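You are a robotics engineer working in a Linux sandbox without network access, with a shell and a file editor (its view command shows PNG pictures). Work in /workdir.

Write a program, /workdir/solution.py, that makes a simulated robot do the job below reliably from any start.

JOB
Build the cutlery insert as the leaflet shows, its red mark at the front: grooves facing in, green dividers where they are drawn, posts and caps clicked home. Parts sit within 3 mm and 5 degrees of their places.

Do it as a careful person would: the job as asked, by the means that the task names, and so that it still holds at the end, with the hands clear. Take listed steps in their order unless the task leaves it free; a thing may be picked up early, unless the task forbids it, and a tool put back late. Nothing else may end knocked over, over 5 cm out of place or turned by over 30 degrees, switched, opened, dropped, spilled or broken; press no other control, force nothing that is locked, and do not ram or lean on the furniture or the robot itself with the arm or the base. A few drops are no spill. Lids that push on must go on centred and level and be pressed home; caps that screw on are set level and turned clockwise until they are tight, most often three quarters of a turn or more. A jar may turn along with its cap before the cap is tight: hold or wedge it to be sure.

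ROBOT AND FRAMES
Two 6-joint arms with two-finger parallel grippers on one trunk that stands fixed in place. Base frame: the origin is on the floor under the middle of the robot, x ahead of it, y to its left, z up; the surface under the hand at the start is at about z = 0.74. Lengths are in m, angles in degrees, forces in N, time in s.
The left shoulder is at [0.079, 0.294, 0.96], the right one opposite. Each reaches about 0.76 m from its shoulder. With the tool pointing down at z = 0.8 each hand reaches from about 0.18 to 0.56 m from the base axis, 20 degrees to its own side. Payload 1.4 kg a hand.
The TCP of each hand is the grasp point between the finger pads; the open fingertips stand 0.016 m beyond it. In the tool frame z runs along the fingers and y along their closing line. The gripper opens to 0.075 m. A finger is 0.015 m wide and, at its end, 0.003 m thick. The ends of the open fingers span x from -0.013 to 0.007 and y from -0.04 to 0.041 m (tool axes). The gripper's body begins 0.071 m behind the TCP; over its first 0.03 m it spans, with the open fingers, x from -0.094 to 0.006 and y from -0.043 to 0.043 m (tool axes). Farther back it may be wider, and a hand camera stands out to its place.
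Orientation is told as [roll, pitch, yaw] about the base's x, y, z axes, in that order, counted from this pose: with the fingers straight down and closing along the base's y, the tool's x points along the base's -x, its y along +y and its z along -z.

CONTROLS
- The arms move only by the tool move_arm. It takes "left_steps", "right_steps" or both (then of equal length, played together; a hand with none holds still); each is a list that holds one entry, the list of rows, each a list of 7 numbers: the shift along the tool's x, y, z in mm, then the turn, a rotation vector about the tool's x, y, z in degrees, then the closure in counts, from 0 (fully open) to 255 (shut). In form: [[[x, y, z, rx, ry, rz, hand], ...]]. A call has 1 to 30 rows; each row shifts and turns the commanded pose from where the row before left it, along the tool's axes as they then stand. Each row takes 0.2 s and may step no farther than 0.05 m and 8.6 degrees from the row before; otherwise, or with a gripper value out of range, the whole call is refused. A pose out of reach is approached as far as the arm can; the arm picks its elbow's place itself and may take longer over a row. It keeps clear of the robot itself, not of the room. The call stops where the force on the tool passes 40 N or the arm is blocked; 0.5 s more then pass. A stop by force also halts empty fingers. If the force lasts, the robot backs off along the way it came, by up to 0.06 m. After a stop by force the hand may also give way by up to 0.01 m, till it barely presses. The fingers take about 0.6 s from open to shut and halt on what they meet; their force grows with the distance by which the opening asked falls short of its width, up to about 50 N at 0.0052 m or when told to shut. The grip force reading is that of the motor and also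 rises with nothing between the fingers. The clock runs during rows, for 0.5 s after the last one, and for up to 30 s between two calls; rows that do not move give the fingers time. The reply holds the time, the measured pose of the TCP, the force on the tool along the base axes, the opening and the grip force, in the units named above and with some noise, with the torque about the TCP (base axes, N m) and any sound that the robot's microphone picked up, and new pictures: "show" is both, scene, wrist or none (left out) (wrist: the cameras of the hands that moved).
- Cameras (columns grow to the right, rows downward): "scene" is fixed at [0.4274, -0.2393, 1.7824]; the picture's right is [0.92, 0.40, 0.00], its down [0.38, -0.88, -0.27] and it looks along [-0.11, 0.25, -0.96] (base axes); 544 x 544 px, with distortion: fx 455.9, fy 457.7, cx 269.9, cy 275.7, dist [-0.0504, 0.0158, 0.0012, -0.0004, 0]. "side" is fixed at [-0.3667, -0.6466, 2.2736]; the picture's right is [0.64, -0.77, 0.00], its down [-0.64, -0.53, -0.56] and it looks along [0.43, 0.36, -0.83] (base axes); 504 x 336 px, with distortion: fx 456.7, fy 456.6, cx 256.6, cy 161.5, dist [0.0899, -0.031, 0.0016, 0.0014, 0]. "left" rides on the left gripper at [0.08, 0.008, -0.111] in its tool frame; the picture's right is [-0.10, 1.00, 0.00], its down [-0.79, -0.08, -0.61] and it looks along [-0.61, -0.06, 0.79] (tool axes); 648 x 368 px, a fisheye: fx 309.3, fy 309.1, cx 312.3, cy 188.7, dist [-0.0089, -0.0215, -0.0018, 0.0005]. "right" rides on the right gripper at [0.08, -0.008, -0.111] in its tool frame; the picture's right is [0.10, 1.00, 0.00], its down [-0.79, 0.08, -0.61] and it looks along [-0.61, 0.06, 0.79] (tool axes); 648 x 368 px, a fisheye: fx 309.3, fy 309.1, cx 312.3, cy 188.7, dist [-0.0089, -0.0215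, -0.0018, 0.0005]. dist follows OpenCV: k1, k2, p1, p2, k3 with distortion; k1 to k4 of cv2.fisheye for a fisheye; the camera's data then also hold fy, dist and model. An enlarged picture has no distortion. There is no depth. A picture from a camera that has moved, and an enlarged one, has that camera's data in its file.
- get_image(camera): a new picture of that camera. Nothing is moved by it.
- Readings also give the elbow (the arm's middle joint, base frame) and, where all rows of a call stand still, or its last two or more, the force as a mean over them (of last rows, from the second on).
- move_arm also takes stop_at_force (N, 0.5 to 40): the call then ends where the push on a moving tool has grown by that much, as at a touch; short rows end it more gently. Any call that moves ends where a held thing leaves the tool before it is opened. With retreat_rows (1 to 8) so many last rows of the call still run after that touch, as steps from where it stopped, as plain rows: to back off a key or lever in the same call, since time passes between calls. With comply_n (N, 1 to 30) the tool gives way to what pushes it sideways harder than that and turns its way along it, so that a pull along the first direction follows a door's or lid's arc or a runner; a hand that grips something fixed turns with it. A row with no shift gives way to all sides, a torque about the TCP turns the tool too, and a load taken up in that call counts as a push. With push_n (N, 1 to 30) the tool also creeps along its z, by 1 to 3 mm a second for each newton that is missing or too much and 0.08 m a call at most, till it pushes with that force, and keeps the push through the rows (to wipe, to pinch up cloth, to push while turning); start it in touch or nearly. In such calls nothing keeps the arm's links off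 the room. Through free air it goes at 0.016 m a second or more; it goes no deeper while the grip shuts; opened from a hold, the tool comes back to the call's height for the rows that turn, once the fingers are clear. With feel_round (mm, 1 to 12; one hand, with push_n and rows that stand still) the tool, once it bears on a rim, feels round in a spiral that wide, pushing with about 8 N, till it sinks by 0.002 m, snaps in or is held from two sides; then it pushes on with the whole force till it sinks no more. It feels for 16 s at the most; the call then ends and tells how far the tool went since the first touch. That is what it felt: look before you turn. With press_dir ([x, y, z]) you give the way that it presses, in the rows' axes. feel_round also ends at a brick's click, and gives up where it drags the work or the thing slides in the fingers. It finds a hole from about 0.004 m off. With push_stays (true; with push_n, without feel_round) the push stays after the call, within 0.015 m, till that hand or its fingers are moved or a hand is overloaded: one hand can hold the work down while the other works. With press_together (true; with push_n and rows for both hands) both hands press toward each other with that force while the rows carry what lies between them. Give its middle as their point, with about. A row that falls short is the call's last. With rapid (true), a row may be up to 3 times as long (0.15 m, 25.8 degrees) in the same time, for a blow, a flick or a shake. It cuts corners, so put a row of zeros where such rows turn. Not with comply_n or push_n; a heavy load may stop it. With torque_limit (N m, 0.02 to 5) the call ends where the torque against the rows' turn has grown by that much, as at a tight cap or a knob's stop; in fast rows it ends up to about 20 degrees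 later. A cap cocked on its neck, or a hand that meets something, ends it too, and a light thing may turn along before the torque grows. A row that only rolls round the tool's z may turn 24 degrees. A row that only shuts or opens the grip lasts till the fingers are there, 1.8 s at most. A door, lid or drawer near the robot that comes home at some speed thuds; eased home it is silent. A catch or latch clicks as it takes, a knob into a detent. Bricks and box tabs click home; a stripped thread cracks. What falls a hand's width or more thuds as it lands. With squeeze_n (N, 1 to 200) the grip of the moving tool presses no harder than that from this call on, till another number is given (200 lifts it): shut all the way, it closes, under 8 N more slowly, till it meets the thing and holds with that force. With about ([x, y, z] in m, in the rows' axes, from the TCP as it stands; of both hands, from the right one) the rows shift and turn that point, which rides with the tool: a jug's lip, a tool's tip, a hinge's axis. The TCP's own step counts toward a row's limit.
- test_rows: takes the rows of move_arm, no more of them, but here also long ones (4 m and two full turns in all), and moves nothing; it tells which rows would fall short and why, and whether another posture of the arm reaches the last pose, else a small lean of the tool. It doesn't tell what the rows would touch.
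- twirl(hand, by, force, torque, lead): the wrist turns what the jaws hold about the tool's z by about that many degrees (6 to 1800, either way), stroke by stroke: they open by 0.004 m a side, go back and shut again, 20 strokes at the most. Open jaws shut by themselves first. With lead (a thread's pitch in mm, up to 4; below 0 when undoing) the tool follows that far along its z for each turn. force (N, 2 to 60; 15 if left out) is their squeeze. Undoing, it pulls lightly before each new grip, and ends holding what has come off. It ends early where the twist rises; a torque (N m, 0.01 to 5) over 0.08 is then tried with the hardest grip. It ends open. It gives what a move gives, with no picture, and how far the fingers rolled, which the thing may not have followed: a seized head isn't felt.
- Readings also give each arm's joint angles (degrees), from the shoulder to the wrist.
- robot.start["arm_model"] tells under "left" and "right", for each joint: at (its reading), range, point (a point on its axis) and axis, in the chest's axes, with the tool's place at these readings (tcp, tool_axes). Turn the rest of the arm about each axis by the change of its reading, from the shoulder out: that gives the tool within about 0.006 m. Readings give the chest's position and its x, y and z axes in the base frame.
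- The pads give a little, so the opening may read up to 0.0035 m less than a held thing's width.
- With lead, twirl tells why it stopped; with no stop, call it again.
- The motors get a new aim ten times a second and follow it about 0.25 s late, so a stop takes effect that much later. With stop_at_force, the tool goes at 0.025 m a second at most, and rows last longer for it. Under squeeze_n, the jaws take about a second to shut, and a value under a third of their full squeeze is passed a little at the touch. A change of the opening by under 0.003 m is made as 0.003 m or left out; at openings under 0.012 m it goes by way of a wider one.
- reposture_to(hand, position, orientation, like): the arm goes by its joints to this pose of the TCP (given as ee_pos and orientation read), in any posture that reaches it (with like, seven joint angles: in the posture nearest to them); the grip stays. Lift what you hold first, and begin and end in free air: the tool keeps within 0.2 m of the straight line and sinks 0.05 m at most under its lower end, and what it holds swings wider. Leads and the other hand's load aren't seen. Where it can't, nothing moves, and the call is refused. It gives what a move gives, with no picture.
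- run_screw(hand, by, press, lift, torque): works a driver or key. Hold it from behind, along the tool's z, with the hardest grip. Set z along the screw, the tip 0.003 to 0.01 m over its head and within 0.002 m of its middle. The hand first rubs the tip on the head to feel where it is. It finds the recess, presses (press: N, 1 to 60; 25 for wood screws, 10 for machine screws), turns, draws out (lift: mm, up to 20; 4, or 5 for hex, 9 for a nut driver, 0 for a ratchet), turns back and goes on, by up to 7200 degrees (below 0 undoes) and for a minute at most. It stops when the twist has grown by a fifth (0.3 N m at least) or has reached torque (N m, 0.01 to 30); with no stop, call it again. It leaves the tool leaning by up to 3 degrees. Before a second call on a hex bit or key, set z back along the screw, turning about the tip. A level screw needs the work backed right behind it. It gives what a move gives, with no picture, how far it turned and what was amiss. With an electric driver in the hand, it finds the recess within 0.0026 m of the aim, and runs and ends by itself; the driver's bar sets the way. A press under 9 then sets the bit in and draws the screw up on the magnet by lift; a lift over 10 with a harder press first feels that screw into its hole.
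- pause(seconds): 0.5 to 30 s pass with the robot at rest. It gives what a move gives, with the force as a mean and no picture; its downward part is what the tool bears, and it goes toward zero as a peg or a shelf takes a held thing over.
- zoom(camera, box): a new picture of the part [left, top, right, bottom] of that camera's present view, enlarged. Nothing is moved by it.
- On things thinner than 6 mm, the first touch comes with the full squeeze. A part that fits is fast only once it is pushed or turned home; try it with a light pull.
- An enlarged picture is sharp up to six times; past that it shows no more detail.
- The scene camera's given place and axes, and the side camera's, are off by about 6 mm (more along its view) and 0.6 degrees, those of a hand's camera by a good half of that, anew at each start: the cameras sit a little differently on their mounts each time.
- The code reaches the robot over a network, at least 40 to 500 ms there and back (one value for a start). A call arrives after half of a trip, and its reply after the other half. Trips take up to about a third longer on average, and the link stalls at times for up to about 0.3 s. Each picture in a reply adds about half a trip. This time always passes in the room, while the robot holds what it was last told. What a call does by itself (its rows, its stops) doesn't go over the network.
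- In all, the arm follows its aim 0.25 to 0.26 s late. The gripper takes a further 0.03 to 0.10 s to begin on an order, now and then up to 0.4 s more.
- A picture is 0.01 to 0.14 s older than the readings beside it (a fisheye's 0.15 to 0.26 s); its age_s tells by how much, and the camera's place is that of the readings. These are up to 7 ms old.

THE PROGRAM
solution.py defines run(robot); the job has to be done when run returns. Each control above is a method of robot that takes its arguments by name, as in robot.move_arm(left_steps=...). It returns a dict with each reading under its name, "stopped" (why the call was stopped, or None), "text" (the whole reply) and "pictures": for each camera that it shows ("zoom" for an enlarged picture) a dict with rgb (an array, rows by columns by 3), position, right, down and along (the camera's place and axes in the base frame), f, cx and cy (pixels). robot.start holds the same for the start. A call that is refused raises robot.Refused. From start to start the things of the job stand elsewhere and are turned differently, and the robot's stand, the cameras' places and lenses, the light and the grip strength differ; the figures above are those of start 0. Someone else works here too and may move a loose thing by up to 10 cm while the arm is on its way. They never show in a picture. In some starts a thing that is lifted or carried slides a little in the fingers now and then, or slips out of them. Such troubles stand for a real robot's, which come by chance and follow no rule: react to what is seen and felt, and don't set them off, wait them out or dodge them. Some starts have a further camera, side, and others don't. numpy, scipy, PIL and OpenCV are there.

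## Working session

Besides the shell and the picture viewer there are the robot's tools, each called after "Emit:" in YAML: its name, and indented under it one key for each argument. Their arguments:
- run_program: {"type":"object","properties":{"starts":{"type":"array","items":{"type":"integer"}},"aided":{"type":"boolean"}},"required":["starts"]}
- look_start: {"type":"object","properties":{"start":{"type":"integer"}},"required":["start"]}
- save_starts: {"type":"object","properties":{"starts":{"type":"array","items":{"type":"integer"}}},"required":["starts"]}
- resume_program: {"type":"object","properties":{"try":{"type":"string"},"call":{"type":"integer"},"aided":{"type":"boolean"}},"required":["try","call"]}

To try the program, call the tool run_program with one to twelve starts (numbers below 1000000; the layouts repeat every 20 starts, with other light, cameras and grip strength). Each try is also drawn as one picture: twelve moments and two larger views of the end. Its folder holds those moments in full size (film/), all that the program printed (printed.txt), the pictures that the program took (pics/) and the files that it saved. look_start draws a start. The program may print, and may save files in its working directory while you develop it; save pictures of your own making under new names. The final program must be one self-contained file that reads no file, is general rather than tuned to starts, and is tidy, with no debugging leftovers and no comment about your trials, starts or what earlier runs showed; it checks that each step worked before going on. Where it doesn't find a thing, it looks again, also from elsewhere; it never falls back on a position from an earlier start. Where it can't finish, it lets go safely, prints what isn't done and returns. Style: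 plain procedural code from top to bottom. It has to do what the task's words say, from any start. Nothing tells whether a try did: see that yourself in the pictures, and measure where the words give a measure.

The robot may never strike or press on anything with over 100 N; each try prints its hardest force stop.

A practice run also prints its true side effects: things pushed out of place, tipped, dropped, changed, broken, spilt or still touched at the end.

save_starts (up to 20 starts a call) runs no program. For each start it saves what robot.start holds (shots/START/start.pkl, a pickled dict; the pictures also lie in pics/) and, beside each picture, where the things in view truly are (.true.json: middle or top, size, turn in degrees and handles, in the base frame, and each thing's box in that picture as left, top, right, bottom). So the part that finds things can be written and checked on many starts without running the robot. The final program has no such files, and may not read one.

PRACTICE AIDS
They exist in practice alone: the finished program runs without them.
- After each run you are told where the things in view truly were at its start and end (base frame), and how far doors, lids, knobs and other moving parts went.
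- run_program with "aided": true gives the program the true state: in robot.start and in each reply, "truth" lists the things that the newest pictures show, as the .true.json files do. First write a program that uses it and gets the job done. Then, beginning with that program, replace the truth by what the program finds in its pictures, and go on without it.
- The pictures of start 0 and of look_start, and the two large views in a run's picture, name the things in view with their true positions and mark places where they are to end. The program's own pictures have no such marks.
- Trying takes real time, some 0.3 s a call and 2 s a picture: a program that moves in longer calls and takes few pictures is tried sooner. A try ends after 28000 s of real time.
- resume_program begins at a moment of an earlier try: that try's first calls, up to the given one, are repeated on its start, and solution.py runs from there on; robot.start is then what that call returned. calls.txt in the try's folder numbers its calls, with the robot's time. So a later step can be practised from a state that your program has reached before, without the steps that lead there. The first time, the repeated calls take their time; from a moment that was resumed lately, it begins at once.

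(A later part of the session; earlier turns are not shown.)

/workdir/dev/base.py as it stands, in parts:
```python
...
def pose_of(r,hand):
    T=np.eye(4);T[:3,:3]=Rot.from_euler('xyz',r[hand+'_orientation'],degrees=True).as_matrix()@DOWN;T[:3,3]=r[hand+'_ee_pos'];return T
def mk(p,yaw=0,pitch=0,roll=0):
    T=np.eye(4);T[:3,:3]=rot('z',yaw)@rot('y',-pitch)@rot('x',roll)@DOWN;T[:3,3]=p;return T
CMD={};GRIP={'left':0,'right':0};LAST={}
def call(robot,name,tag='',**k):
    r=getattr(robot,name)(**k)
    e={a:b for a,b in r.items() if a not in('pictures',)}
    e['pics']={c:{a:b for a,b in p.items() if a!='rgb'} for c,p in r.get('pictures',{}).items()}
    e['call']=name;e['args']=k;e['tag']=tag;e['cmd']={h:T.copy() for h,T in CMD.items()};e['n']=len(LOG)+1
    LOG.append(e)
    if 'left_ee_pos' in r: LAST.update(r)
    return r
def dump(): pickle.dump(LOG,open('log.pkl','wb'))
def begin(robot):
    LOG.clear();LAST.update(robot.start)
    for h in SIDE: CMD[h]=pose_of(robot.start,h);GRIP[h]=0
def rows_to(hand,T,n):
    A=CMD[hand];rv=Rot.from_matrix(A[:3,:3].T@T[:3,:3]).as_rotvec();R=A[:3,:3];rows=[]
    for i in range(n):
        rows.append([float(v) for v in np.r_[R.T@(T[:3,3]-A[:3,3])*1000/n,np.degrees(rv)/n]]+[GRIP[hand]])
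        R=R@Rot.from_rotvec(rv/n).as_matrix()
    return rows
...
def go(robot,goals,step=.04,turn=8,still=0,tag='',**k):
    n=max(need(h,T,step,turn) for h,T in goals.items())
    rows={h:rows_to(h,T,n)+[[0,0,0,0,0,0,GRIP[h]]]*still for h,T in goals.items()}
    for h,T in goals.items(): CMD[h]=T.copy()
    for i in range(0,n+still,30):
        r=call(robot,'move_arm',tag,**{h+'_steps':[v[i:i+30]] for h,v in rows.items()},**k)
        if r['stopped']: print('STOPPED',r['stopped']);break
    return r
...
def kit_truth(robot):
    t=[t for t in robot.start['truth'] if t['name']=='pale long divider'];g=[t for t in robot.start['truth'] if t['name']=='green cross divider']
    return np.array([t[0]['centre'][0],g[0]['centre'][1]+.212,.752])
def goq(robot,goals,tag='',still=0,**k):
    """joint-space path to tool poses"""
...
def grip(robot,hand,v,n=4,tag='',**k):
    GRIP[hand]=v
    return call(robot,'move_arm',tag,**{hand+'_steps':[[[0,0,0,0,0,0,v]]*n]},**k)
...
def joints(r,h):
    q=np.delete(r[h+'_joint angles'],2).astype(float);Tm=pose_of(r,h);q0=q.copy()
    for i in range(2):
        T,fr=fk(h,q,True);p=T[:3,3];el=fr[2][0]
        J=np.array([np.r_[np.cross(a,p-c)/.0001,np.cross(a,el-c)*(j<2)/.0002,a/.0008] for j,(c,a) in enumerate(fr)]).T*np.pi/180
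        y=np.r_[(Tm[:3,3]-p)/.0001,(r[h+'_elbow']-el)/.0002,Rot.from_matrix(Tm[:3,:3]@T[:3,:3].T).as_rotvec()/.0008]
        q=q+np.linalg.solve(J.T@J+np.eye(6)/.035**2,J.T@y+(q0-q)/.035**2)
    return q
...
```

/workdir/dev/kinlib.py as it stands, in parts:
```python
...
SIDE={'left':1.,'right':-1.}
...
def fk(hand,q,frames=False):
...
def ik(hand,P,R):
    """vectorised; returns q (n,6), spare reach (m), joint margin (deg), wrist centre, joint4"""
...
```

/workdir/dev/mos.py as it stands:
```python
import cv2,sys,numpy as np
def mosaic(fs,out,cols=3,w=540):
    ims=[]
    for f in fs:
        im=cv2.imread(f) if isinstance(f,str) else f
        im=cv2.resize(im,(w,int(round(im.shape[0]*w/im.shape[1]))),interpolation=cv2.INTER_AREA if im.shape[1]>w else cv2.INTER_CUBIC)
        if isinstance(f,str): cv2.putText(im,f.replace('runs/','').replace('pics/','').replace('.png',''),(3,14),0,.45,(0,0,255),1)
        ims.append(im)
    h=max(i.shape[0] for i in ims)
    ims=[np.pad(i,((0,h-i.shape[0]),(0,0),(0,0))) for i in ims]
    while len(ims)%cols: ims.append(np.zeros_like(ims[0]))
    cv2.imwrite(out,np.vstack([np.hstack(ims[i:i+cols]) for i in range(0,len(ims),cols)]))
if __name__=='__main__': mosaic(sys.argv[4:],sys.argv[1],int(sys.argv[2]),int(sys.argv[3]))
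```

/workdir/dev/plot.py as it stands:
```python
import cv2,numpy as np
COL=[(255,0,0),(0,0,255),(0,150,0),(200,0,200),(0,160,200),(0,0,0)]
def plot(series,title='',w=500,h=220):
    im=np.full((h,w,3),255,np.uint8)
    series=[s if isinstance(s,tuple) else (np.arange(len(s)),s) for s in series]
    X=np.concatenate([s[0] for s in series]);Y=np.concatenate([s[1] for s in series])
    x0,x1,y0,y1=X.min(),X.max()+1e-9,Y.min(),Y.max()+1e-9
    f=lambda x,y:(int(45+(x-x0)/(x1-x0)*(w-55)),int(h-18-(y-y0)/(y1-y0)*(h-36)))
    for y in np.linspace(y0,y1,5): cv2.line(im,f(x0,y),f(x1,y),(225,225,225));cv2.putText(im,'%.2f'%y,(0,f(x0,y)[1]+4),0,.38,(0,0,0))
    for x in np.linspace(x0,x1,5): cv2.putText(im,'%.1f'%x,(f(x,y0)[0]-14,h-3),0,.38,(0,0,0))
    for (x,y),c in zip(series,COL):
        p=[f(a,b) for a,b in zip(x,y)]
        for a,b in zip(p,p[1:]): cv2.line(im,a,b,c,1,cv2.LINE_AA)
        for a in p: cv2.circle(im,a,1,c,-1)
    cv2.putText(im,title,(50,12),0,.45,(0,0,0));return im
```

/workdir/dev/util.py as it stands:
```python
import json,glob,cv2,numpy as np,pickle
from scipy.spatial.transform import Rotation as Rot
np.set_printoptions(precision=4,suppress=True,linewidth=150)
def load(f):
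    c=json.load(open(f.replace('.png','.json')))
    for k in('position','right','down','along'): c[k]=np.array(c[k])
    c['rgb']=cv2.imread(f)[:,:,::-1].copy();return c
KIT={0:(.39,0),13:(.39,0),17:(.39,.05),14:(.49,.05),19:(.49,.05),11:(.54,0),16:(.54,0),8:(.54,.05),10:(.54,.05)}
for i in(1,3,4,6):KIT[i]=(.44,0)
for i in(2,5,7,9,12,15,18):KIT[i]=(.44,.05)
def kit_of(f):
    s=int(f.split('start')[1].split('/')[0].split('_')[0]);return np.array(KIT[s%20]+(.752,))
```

View /workdir/v/a.png

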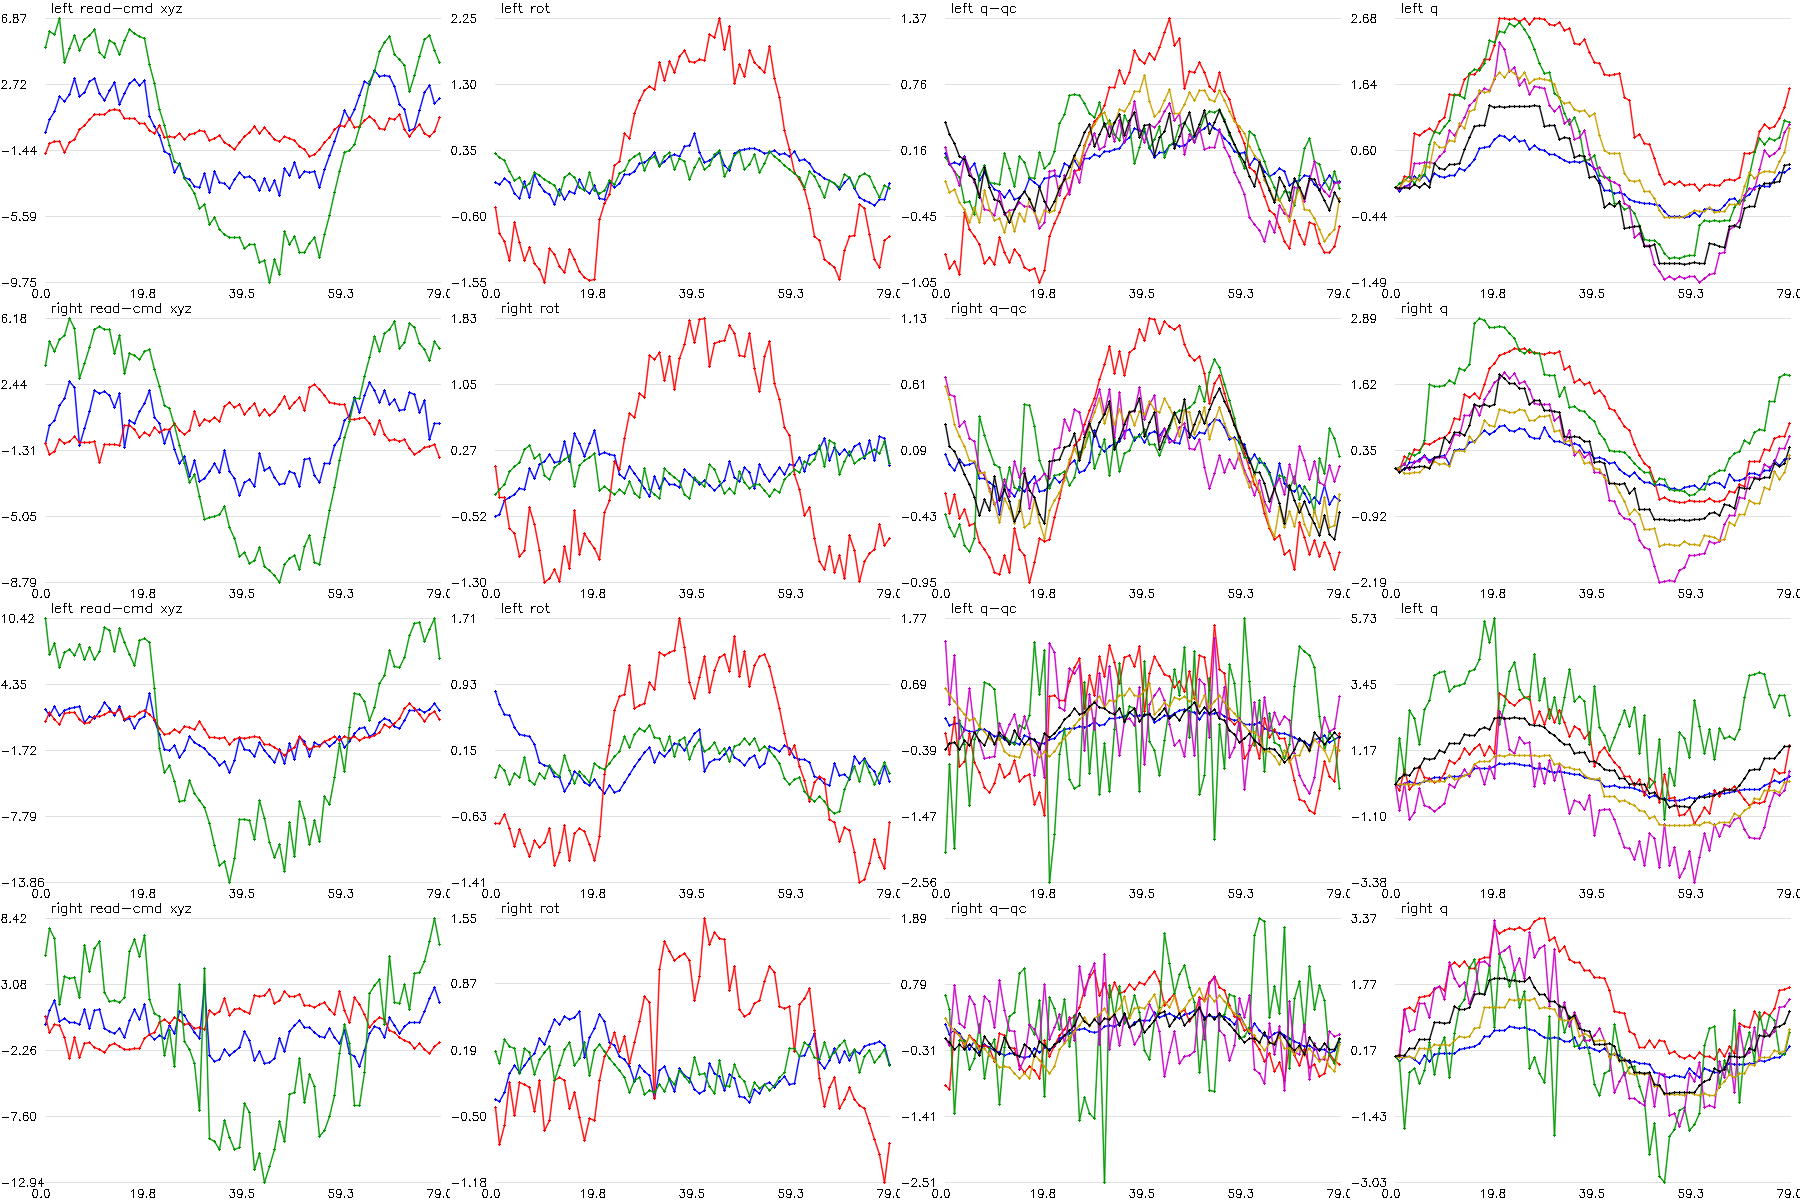

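```bash
cd /workdir && cat > dev/e6.py <<'E'
def run(robot):
    begin(robot)
    q0=np.array([-10,65,35,55,80,60.])
    goq(robot,{'left':fk('left',q0),'right':fk('right',q0)},'big')
    Z=[0,0,0,0,0,0,0]
    for tag,rows in(('zero1',[Z]),('zero6',[Z]*6),('tiny1',[[.001,0,0,0,0,0,0]]),('tiny6',[[.001,0,0,0,0,0,0]]*6),('tinyzero',[[.001,0,0,0,0,0,0]]+[Z]*4),('rot1',[[0,0,0,0,0,.001,0]]),('back',[[0,1,0,0,0,0,0],[0,-1,0,0,0,0,0]])):
        for i in range(12): call(robot,'move_arm',tag,left_steps=[rows],right_steps=[rows])
    for i in range(12): call(robot,'move_arm','slow',left_steps=[[[.001,0,0,0,0,0,0]]],right_steps=[[[.001,0,0,0,0,0,0]]],stop_at_force=30)
    for i in range(12): call(robot,'move_arm','other',left_steps=[[[.001,0,0,0,0,0,0]]])
    for i in range(4): call(robot,'pause','pause',seconds=2)
    K=kit_truth(robot)
    goq(robot,{'right':fk('right',[-60,0,95,70,90,0]),'left':mk(K+[0,.05,.12],0,15)},'big')
    grip(robot,'left',255)
    go(robot,{'left':mk(K+[0,.05,.05],0,15)})
    for z in list(np.arange(.045,-.045,-.004))+list(np.arange(-.04,.05,.004)):
        r=go(robot,{'left':mk(K+[0,.05,z],0,15)},tag='press',still=3)
        if r['stopped']: break
    dump()
E
cat dev/kinlib.py dev/base.py dev/e6.py > solution.py
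```

```text
(no output)
```

Emit:
run_program:
  starts: [1]
  aided: true

```text
start 1: the program ran to its end; ended at 242 s after 162 calls; force stops 0; side effects: none; picture: runs/007_start1/film.png
truly, at the start (base frame, m): long dark wall middle [0.47, 0.362, 0.777], turned 0.0 degrees; short dark wall middle [0.44, 0.28, 0.777], turned 0.0 degrees; long dark wall middle [0.47, 0.321, 0.777], turned 0.0 degrees; short dark wall middle [0.44, 0.239, 0.777], turned 0.0 degrees; pale long divider middle [0.44, -0.28, 0.777], turned 0.0 degrees; pale long divider middle [0.44, -0.321, 0.777], turned 0.0 degrees; pale long divider middle [0.44, -0.362, 0.777], turned 0.0 degrees; green cross divider middle [0.33, -0.212, 0.777], turned -90.0 degrees; green cross divider middle [0.375, -0.212, 0.777], turned -90.0 degrees; green cross divider middle [0.42, -0.212, 0.777], turned -90.0 degrees; green cross divider middle [0.465, -0.212, 0.777], turned -90.0 degrees; green cross divider middle [0.51, -0.212, 0.777], turned -90.0 degrees; slotted corner post middle [0.335, 0.192, 0.786], turned -90.0 degrees; black post cap middle [0.616, 0.126, 0.758], turned 135.0 degrees; slotted corner post middle [0.397, 0.192, 0.786], turned -90.0 degrees; black post cap middle [0.61, 0.035, 0.758], turned -90.0 degrees
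truly, at the end (base frame, m): long dark wall middle [0.47, 0.362, 0.777], turned 0.0 degrees; short dark wall middle [0.44, 0.28, 0.777], turned 0.0 degrees; long dark wall middle [0.47, 0.321, 0.777], turned 0.0 degrees; short dark wall middle [0.44, 0.239, 0.777], turned 0.0 degrees; pale long divider middle [0.44, -0.28, 0.777], turned 0.0 degrees; pale long divider middle [0.44, -0.321, 0.777], turned 0.0 degrees; pale long divider middle [0.44, -0.362, 0.777], turned 0.0 degrees; green cross divider middle [0.33, -0.212, 0.777], turned -90.0 degrees; green cross divider middle [0.375, -0.212, 0.777], turned -90.0 degrees; green cross divider middle [0.42, -0.212, 0.777], turned -90.0 degrees; green cross divider middle [0.465, -0.212, 0.777], turned -90.0 degrees; green cross divider middle [0.51, -0.212, 0.777], turned -90.0 degrees; slotted corner post middle [0.335, 0.192, 0.786], turned -90.0 degrees; black post cap middle [0.616, 0.126, 0.758], turned 135.0 degrees; slotted corner post middle [0.397, 0.192, 0.786], turned -90.0 degrees; black post cap middle [0.61, 0.035, 0.758], turned -90.0 degrees
```

```bash
cd /workdir && cat > dev/m11.py <<'E'
import sys;sys.path.insert(0,'dev')
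from util import *
from plot import *
from mos import mosaic
for f in('kinlib','base'):exec(open(f'dev/{f}.py').read())
np.set_printoptions(precision=2,suppress=True,linewidth=170)
LL=pickle.load(open(sys.argv[1]+'/log.pkl','rb'))
for tag in('zero1','zero6','tiny1','tiny6','tinyzero','rot1','back','slow','other','pause'):
  L=[e for e in LL if e['tag']==tag]
  for h in SIDE:
    T=np.array([pose_of(e,h) for e in L]);q=np.array([joints(e,h) for e in L]);F=np.array([e[h+'_contact_force'] for e in L])
    print(tag,h,'dp',np.diff(T[:,:3,3]*1000,axis=0).std(0),'dq',np.diff(q,axis=0).std(0),'F',F.std(0),'mean',(T[:,:3,3]-L[0]['cmd'][h][:3,3]).mean(0)*1000)
L=[e for e in LL if e['tag']=='press'];h='left'
tau=[];dq=[]
for e in L:
    q=joints(e,h);qc=ik(h,e['cmd'][h][:3,3],e['cmd'][h][:3,:3])[0][0];T,fr=fk(h,q,True)
    F=np.array(e[h+'_contact_force']);M=np.array(e[h+'_moment'])
    tau.append([np.cross(a,T[:3,3]-c)@F+a@M for c,a in fr]);dq.append(q-qc)
    if len(tau)%3==0:print(e['cmd'][h][:3,3]*1000,T[:3,3]*1000,F,M,q-qc)
tau=np.array(tau);dq=np.array(dq)
mosaic([plot([(dq[:,j],tau[:,j])],f'J{j+1} tau vs dq',400,260) for j in range(6)],'v/a.png',3,400)
print([np.polyfit(np.radians(dq[:,j]),tau[:,j],1) for j in range(6)])
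E
python3 dev/m11.py runs/007_start1
```

```text
zero1 left dp [0.03 0.07 0.09] dq [0.01 0.01 0.02 0.01 0.02 0.  ] F [0.62 0.51 0.49] mean [-1.63  1.39  6.11]
zero1 right dp [0.09 0.07 0.05] dq [0.   0.01 0.01 0.02 0.01 0.01] F [0.5  0.51 0.41] mean [-1.41 -0.84  1.56]
zero6 left dp [0.03 0.04 0.09] dq [0.01 0.01 0.02 0.02 0.01 0.  ] F [0.55 0.41 0.42] mean [-1.69  1.42  5.13]
zero6 right dp [0.04 0.17 0.05] dq [0.02 0.   0.   0.   0.02 0.  ] F [0.5  0.5  0.42] mean [-1.55 -0.63  1.06]
tiny1 left dp [0.03 0.06 0.06] dq [0.01 0.01 0.01 0.   0.   0.02] F [0.54 0.43 0.37] mean [-1.59  1.4   4.24]
tiny1 right dp [0.03 0.   0.03] dq [0.   0.01 0.01 0.01 0.01 0.  ] F [0.42 0.53 0.4 ] mean [-1.54 -0.67  0.82]
tiny6 left dp [0.03 0.07 0.08] dq [0.01 0.01 0.01 0.01 0.02 0.01] F [0.27 0.56 0.41] mean [-1.48  1.19  3.68]
tiny6 right dp [0.03 0.   0.12] dq [0.   0.01 0.   0.01 0.   0.02] F [0.55 0.47 0.37] mean [-1.49 -0.67  0.59]
tinyzero left dp [0.04 0.06 0.06] dq [0.   0.01 0.   0.01 0.   0.  ] F [0.26 0.41 0.4 ] mean [-1.43  1.18  2.96]
tinyzero right dp [0.03 0.03 0.03] dq [0.   0.   0.   0.   0.   0.01] F [0.46 0.53 0.6 ] mean [-1.34 -0.58  0.12]
rot1 left dp [0.   0.   0.04] dq [0.   0.   0.   0.   0.01 0.02] F [0.41 0.38 0.52] mean [-1.4   1.07  2.66]
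rot1 right dp [0.   0.   0.03] dq [0.   0.   0.   0.   0.01 0.  ] F [0.41 0.57 0.52] mean [-1.3  -0.57 -0.  ]
back left dp [0.28 0.27 0.84] dq [0.03 0.02 0.17 0.11 0.02 0.01] F [2.28 0.47 0.47] mean [-1.53  0.66 -0.52]
back right dp [0.14 0.31 0.37] dq [0.03 0.06 0.19 0.12 0.   0.01] F [2.42 0.63 0.39] mean [-0.62 -1.19  2.27]
slow left dp [0.04 0.07 0.06] dq [0.   0.01 0.   0.01 0.01 0.01] F [1.   0.58 0.7 ] mean [-0.87  0.62  0.15]
slow right dp [0.04 0.   0.  ] dq [0.   0.01 0.02 0.01 0.   0.  ] F [0.61 0.26 0.71] mean [-0.29 -1.27  2.48]
other left dp [0.03 0.   0.  ] dq [0.   0.01 0.02 0.01 0.   0.  ] F [0.5  0.36 0.48] mean [-0.77  0.67  0.28]
other right dp [0.09 0.03 0.  ] dq [0.   0.01 0.01 0.01 0.02 0.  ] F [0.34 0.69 0.46] mean [ 0.07 -1.35  2.48]
pause left dp [0.   0.05 0.  ] dq [0.   0.   0.   0.   0.   0.01] F [0.39 0.42 0.28] mean [-0.7   0.59  0.28]
pause right dp [0.05 0.   0.  ] dq [0.   0.01 0.03 0.01 0.   0.  ] F [0.45 0.16 0.35] mean [ 0.25 -1.37  2.48]
[440.  50. 789.] [440.98  47.67 797.46] [0.6 0.6 1.6] [-0.06  0.06  0.01] [-0.06 -0.97 -0.3   0.61 -0.6   0.14]
[440.  50. 777.] [440.98  47.38 785.05] [0.  0.4 0.2] [-0.03  0.05  0.05] [-0.03 -0.91 -0.31  0.61 -0.61  0.15]
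[440.  50. 765.] [441.48  46.87 778.82] [-1.9  1.6  5.5] [-0.02  0.03  0.05] [ 0.01 -1.52 -0.63  1.44 -0.56  0.12]
[440.  50. 753.] [441.51  47.01 778.21] [-2.5  1.4 10.5] [-0.02  0.06 -0.01] [-0.01 -2.86 -1.08  3.23 -0.56  0.11]
[440.  50. 741.] [441.73  46.83 777.57] [-4.7  2.9 15.9] [0.03 0.11 0.07] [ 0.02 -4.24 -1.41  4.9  -0.51  0.12]
[440.  50. 729.] [441.75  46.97 776.98] [-5.9  3.9 19.3] [0.03 0.13 0.03] [-0.01 -5.71 -1.6   6.55 -0.58 -0.09]
[440.  50. 717.] [441.86  46.79 776.03] [-8.3  5.2 25.2] [-0.02  0.12  0.06] [ 0.02 -7.15 -1.74  8.15 -0.57 -0.27]
[440.  50. 712.] [442.25  46.91 775.88] [-8.6  5.8 27.6] [0.02 0.13 0.06] [-0.03 -7.55 -2.25  9.29 -0.67 -0.58]
[440.  50. 724.] [441.96  46.77 776.64] [-5.3  3.  22.7] [0.05 0.19 0.03] [ 0.01 -6.03 -2.23  7.75 -0.66 -0.56]
[440.  50. 736.] [442.11  46.5  777.22] [-3.   1.7 18.7] [ 0.06  0.14 -0.02] [ 0.02 -4.53 -2.09  6.04 -0.67 -0.6 ]
[440.  50. 748.] [442.14  46.64 778.14] [-0.6  0.4 12.6] [0.04 0.15 0.01] [ 0.02 -3.17 -1.76  4.3  -0.65 -0.67]
[440.  50. 760.] [442.2   46.75 778.56] [ 0.4 -0.4  7.5] [ 0.04  0.11 -0.01] [-0.   -1.8  -1.35  2.51 -0.67 -0.67]
[440.  50. 772.] [442.08  46.61 779.37] [ 1.5 -1.1  3.7] [ 0.01  0.05 -0.05] [ 0.01 -0.59 -0.73  0.61 -0.69 -0.67]
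[440.  50. 784.] [441.84  46.88 779.99] [ 1.4 -0.4  0. ] [-0.08 -0.01 -0.03] [ 0.03  0.61 -0.05 -1.19 -0.6  -0.65]
[440.  50. 796.] [436.35  50.69 785.49] [-0.3 -0.2 -1.8] [-0.06  0.01 -0.03] [ 0.02  1.04  0.68 -0.96 -0.59 -0.67]
[array([80.54,  0.04]), array([73.82, -0.48]), array([76.65, -0.16]), array([12.69, -0.26]), array([10.22,  0.03]), array([ 2.13, -0.03])]
```

View /workdir/v/a.png

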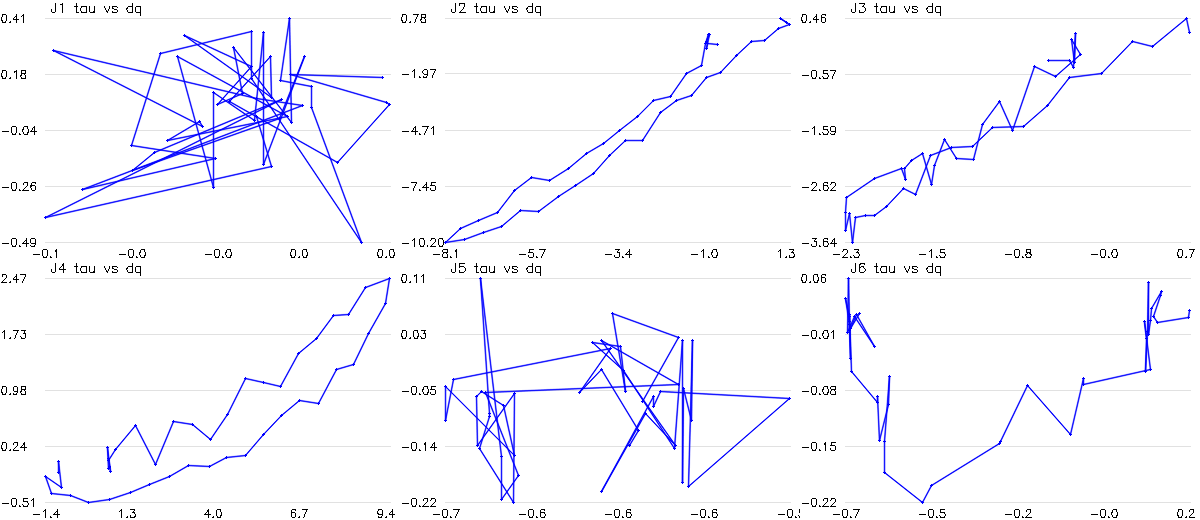

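```bash
cd /workdir && cat > dev/e7.py <<'E'
def run(robot):
    begin(robot)
    q0=np.array([-10,65,35,55,80,60.])
    for tag,n,k in(('a',25,{}),('b',10,{}),('c',5,{}),('d',2,{}),('e',1,{}),('f',1,{'stop_at_force':30}),('g',1,{'comply_n':30}),('h',1,{'rapid':True})):
        goq(robot,{h:fk(h,q0) for h in SIDE},'big')
        for i in range(20):
            G={h:CMD[h].copy() for h in SIDE}
            for h in SIDE: G[h][0,3]-=.0005
            rows={h+'_steps':[rows_to(h,G[h],n)] for h in SIDE};CMD.update(G)
            r=call(robot,'move_arm',tag,**rows,**k)
        if tag=='g': print(r['text'][:300])
    dump()
E
cat dev/kinlib.py dev/base.py dev/e7.py > solution.py
cat > dev/m12.py <<'E'
import sys;sys.path.insert(0,'dev')
from util import *
from plot import *
from mos import mosaic
for f in('kinlib','base'):exec(open(f'dev/{f}.py').read())
LL=pickle.load(open(sys.argv[1]+'/log.pkl','rb'));ims=[]
for tag in 'abcdefgh':
    L=[e for e in LL if e['tag']==tag]
    for h in SIDE:
        d=np.array([(pose_of(e,h)-e['cmd'][h])[:3,3]*1000 for e in L]);q=np.array([joints(e,h) for e in L])
        ims.append(plot(list(d.T)+[q[:,2]-q[0,2]],tag+h+' err xyz, q3',400,230))
mosaic(ims,'v/a.png',4,400)
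E
```

```text
(no output)
```

Emit:
run_program:
  starts: [1]
  aided: true

```text
start 1: the program ran to its end; ended at 327 s after 168 calls; force stops 0; side effects: none; picture: runs/008_start1/film.png
truly, at the start (base frame, m): long dark wall middle [0.47, 0.362, 0.777], turned 0.0 degrees; short dark wall middle [0.44, 0.28, 0.777], turned 0.0 degrees; long dark wall middle [0.47, 0.321, 0.777], turned 0.0 degrees; short dark wall middle [0.44, 0.239, 0.777], turned 0.0 degrees; pale long divider middle [0.44, -0.28, 0.777], turned 0.0 degrees; pale long divider middle [0.44, -0.321, 0.777], turned 0.0 degrees; pale long divider middle [0.44, -0.362, 0.777], turned 0.0 degrees; green cross divider middle [0.33, -0.212, 0.777], turned -90.0 degrees; green cross divider middle [0.375, -0.212, 0.777], turned -90.0 degrees; green cross divider middle [0.42, -0.212, 0.777], turned -90.0 degrees; green cross divider middle [0.465, -0.212, 0.777], turned -90.0 degrees; green cross divider middle [0.51, -0.212, 0.777], turned -90.0 degrees; slotted corner post middle [0.335, 0.192, 0.786], turned -90.0 degrees; black post cap middle [0.616, 0.126, 0.758], turned 135.0 degrees; slotted corner post middle [0.397, 0.192, 0.786], turned -90.0 degrees; black post cap middle [0.61, 0.035, 0.758], turned -90.0 degrees
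truly, at the end (base frame, m): long dark wall middle [0.47, 0.362, 0.777], turned 0.0 degrees; short dark wall middle [0.44, 0.28, 0.777], turned 0.0 degrees; long dark wall middle [0.47, 0.321, 0.777], turned 0.0 degrees; short dark wall middle [0.44, 0.239, 0.777], turned 0.0 degrees; pale long divider middle [0.44, -0.28, 0.777], turned 0.0 degrees; pale long divider middle [0.44, -0.321, 0.777], turned 0.0 degrees; pale long divider middle [0.44, -0.362, 0.777], turned 0.0 degrees; green cross divider middle [0.33, -0.212, 0.777], turned -90.0 degrees; green cross divider middle [0.375, -0.212, 0.777], turned -90.0 degrees; green cross divider middle [0.42, -0.212, 0.777], turned -90.0 degrees; green cross divider middle [0.465, -0.212, 0.777], turned -90.0 degrees; green cross divider middle [0.51, -0.212, 0.777], turned -90.0 degrees; slotted corner post middle [0.335, 0.192, 0.786], turned -90.0 degrees; black post cap middle [0.616, 0.126, 0.758], turned 135.0 degrees; slotted corner post middle [0.397, 0.192, 0.786], turned -90.0 degrees; black post cap middle [0.61, 0.035, 0.758], turned -90.0 degrees
STOPPED big None ["left hand out of reach, approached as far as the arm can: row 1 (row 1: the arm can't take that pose from this posture; short by 0.011 m and 0.0 degrees)", "right hand out of reach, approached as far as the arm can: row 1 (row 1: the arm can't take that pose from this posture; short by 0.01 m and 0.0 degrees)"]
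time_s: 305.9
left_ee_pos: [0.6488, 0.3376, 0.8515]
left_orientation: [-25.0, -3.8, 68.8]
left_contact_force: [5.1, 1.9, 0.2]
left_moment: [-0.02, 0.06, 0.02]
left_grip_width: 0.0749
left_finger_force: 0.1
left_joint angles: [-10.0, 66.8, 0.0, 35.1, 54.8, 80.4, 59.9]
left_elbow: [0.3191, 0.346, 1.06
```

```bash
cd /workdir && python3 dev/m12.py runs/008_start1
```

```text
(no output)
```

View /workdir/v/a.png

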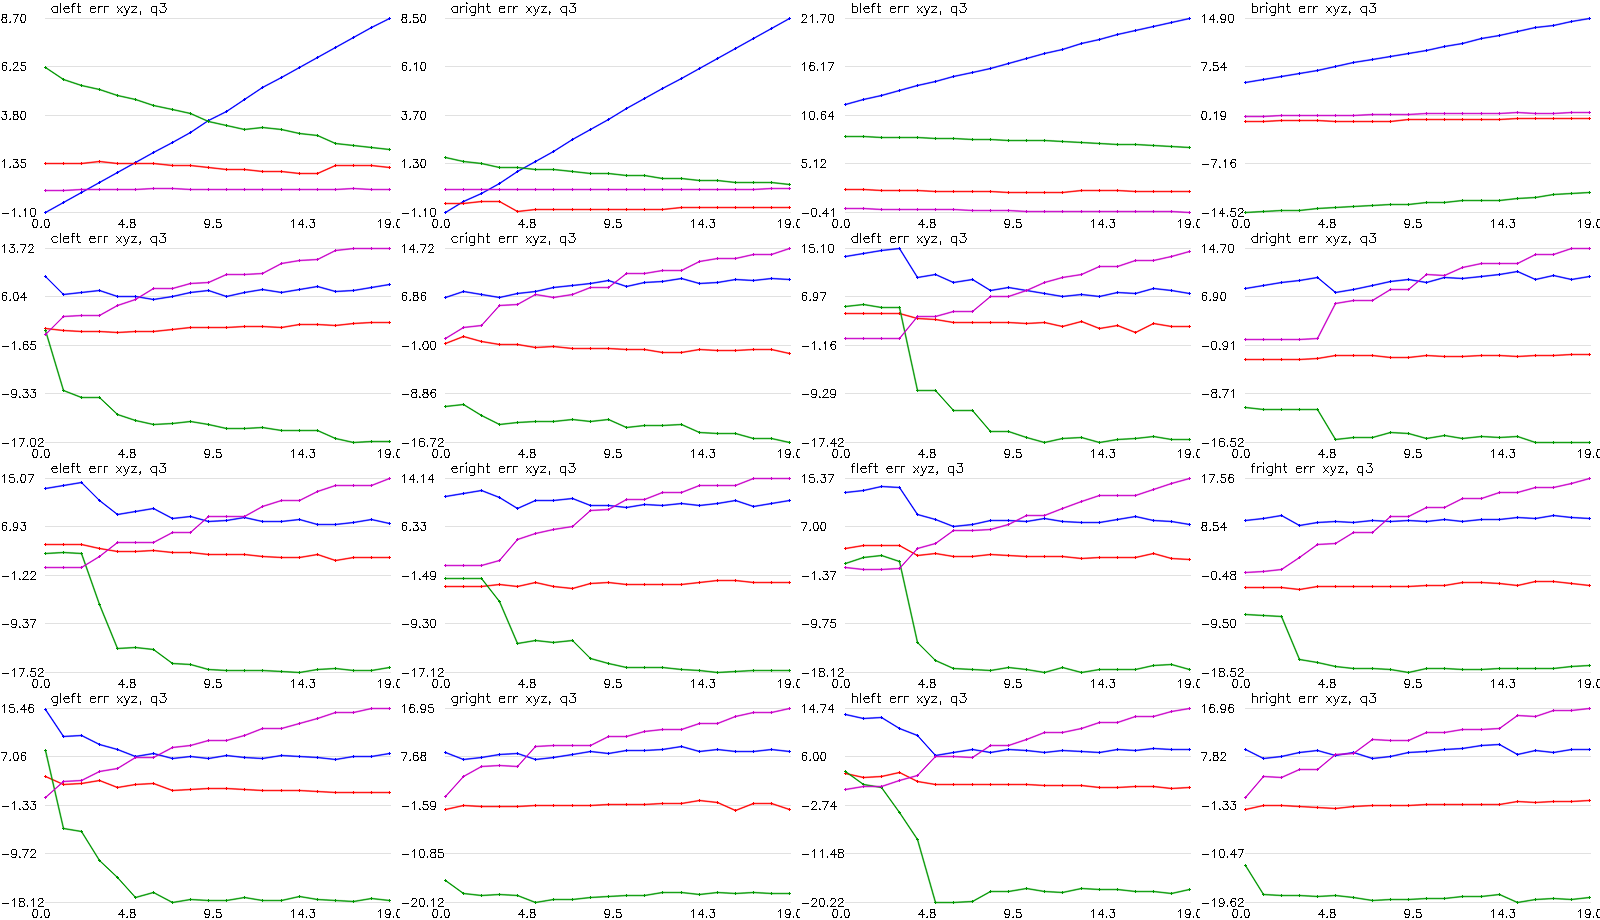

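```bash
cd /workdir
head -20 dev/m6.py; cat dev/m4.py; python3 - <<'E'
import pickle,numpy as np
s=pickle.load(open('shots/0/start.pkl','rb'))
print(s.keys());print({k:(v if k!='rgb' else v.shape) for k,v in s['pictures']['left'].items()})
E
cat runs/005_start1/pics/$(ls runs/005_start1/pics | grep zoom.json | head -1)
```

```text
import sys,time;sys.path.insert(0,'dev')
from util import *
from scipy.optimize import least_squares
for f in('kinlib','base','vis'):exec(open(f'dev/{f}.py').read())
np.set_printoptions(precision=2,suppress=True,linewidth=170)
def grav(h,q):
    T,fr=fk(h,q,True)
    ms=[(1,1.2,(fr[1][0]+fr[2][0])/2),(2,1.0,(fr[2][0]+fr[3][0])/2),(3,.45,fr[4][0]),(5,.9,apply(T,np.array([-.044,0,-.11])))]
    return np.array([sum(np.cross(p-fr[j][0],[0,0,-9.81*m])@fr[j][1] for k,m,p in ms if k>=j) for j in range(6)])
for d in sys.argv[1:]:
  R=pickle.load(open(d+'/reg.pkl','rb'))
  for h in SIDE:
    O=[o for o in R if o['hand']==h and o['tag'].startswith('big')]
    print(d,h,'scores',np.sort([o['s'] for o in O])[:5])
    O=[o for o in O if o['s']>.25]
    for o in O:
        Tr=pose_of(o['last'],h);o['q']=ik(h,Tr[:3,3],Tr[:3,:3])[0][0];Tc=o['last']['cmd'][h];o['qc']=ik(h,Tc[:3,3],Tc[:3,:3])[0][0];o['g']=grav(h,o['q']);o['X']=np.linalg.inv(Tr)@o['read']
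    X=O[0]['X']
    def res(p,use):
        out=[]
import sys,time;sys.path.insert(0,'dev')
from util import *
for f in('kinlib','base','geo','vis'):exec(open(f'dev/{f}.py').read())
E,B=kit(G)
def pics_of(d):
    L=pickle.load(open(d+'/log.pkl','rb'));fs=sorted(glob.glob(d+'/pics/*zoom.png'),key=lambda f:int(f.split('/')[-1].split('_')[0]));k=0;last=None
    for e in L:
        if 'left_ee_pos' in e: last=e
        if e['call']=='zoom': yield e,last,fs[k];k+=1
if __name__=='__main__':
  for d in sys.argv[1:]:
    out=[]
    for e,last,f in pics_of(d):
        hand=e['args']['camera'];pic=load(f);T=frame(pic);T[:3,3]-=kit_of(f);M0=np.linalg.inv(T)
        sig=np.r_[[.008]*3,np.radians([2.5]*3)]
        M,s=search(pic,M0,np.eye(4),sig,E,B);M,cov,q,n=refine(pic,M,M0,np.eye(4),sig,E,B)
        C=np.linalg.inv(M);C[:3,3]+=kit_of(f)
        out.append(dict(hand=hand,tag=e['tag'],true=C,read=frame(pic),s=s,q=q,n=n,cov=cov,last=last,f=f))
    pickle.dump(out,open(d+'/reg.pkl','wb'))
dict_keys(['stopped', 'text', 'time_s', 'left_ee_pos', 'left_orientation', 'left_contact_force', 'left_moment', 'left_grip_width', 'left_finger_force', 'left_joint angles', 'left_elbow', 'right_ee_pos', 'right_orientation', 'right_contact_force', 'right_moment', 'right_grip_width', 'right_finger_force', 'right_joint angles', 'right_elbow', 'chest position', 'chest axes', 'pictures', 'arm_model'])
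{'position': array([0.2602, 0.2089, 1.0791]), 'right': array([ 0.0984,  0.9951, -0.0058]), 'down': array([ 0.7817, -0.0737,  0.6193]), 'along': array([ 0.6159, -0.0654, -0.7851]), 'f': 309.3, 'cx': 312.3, 'cy': 188.7, 'fy': 309.1, 'dist': array([-0.0089, -0.0215, -0.0018,  0.0005]), 'model': 'fisheye', 'age_s': 0.181, 'rgb': (368, 648, 3)}
{"position": [0.4648, 0.3724, 0.9769], "right": [0.9873, -0.1586, 0.0131], "down": [-0.1229, -0.7068, 0.6967], "along": [-0.1013, -0.6894, -0.7173], "f": 494.8, "cx": 324.6, "cy": 436.6, "age_s": 0.212}
```

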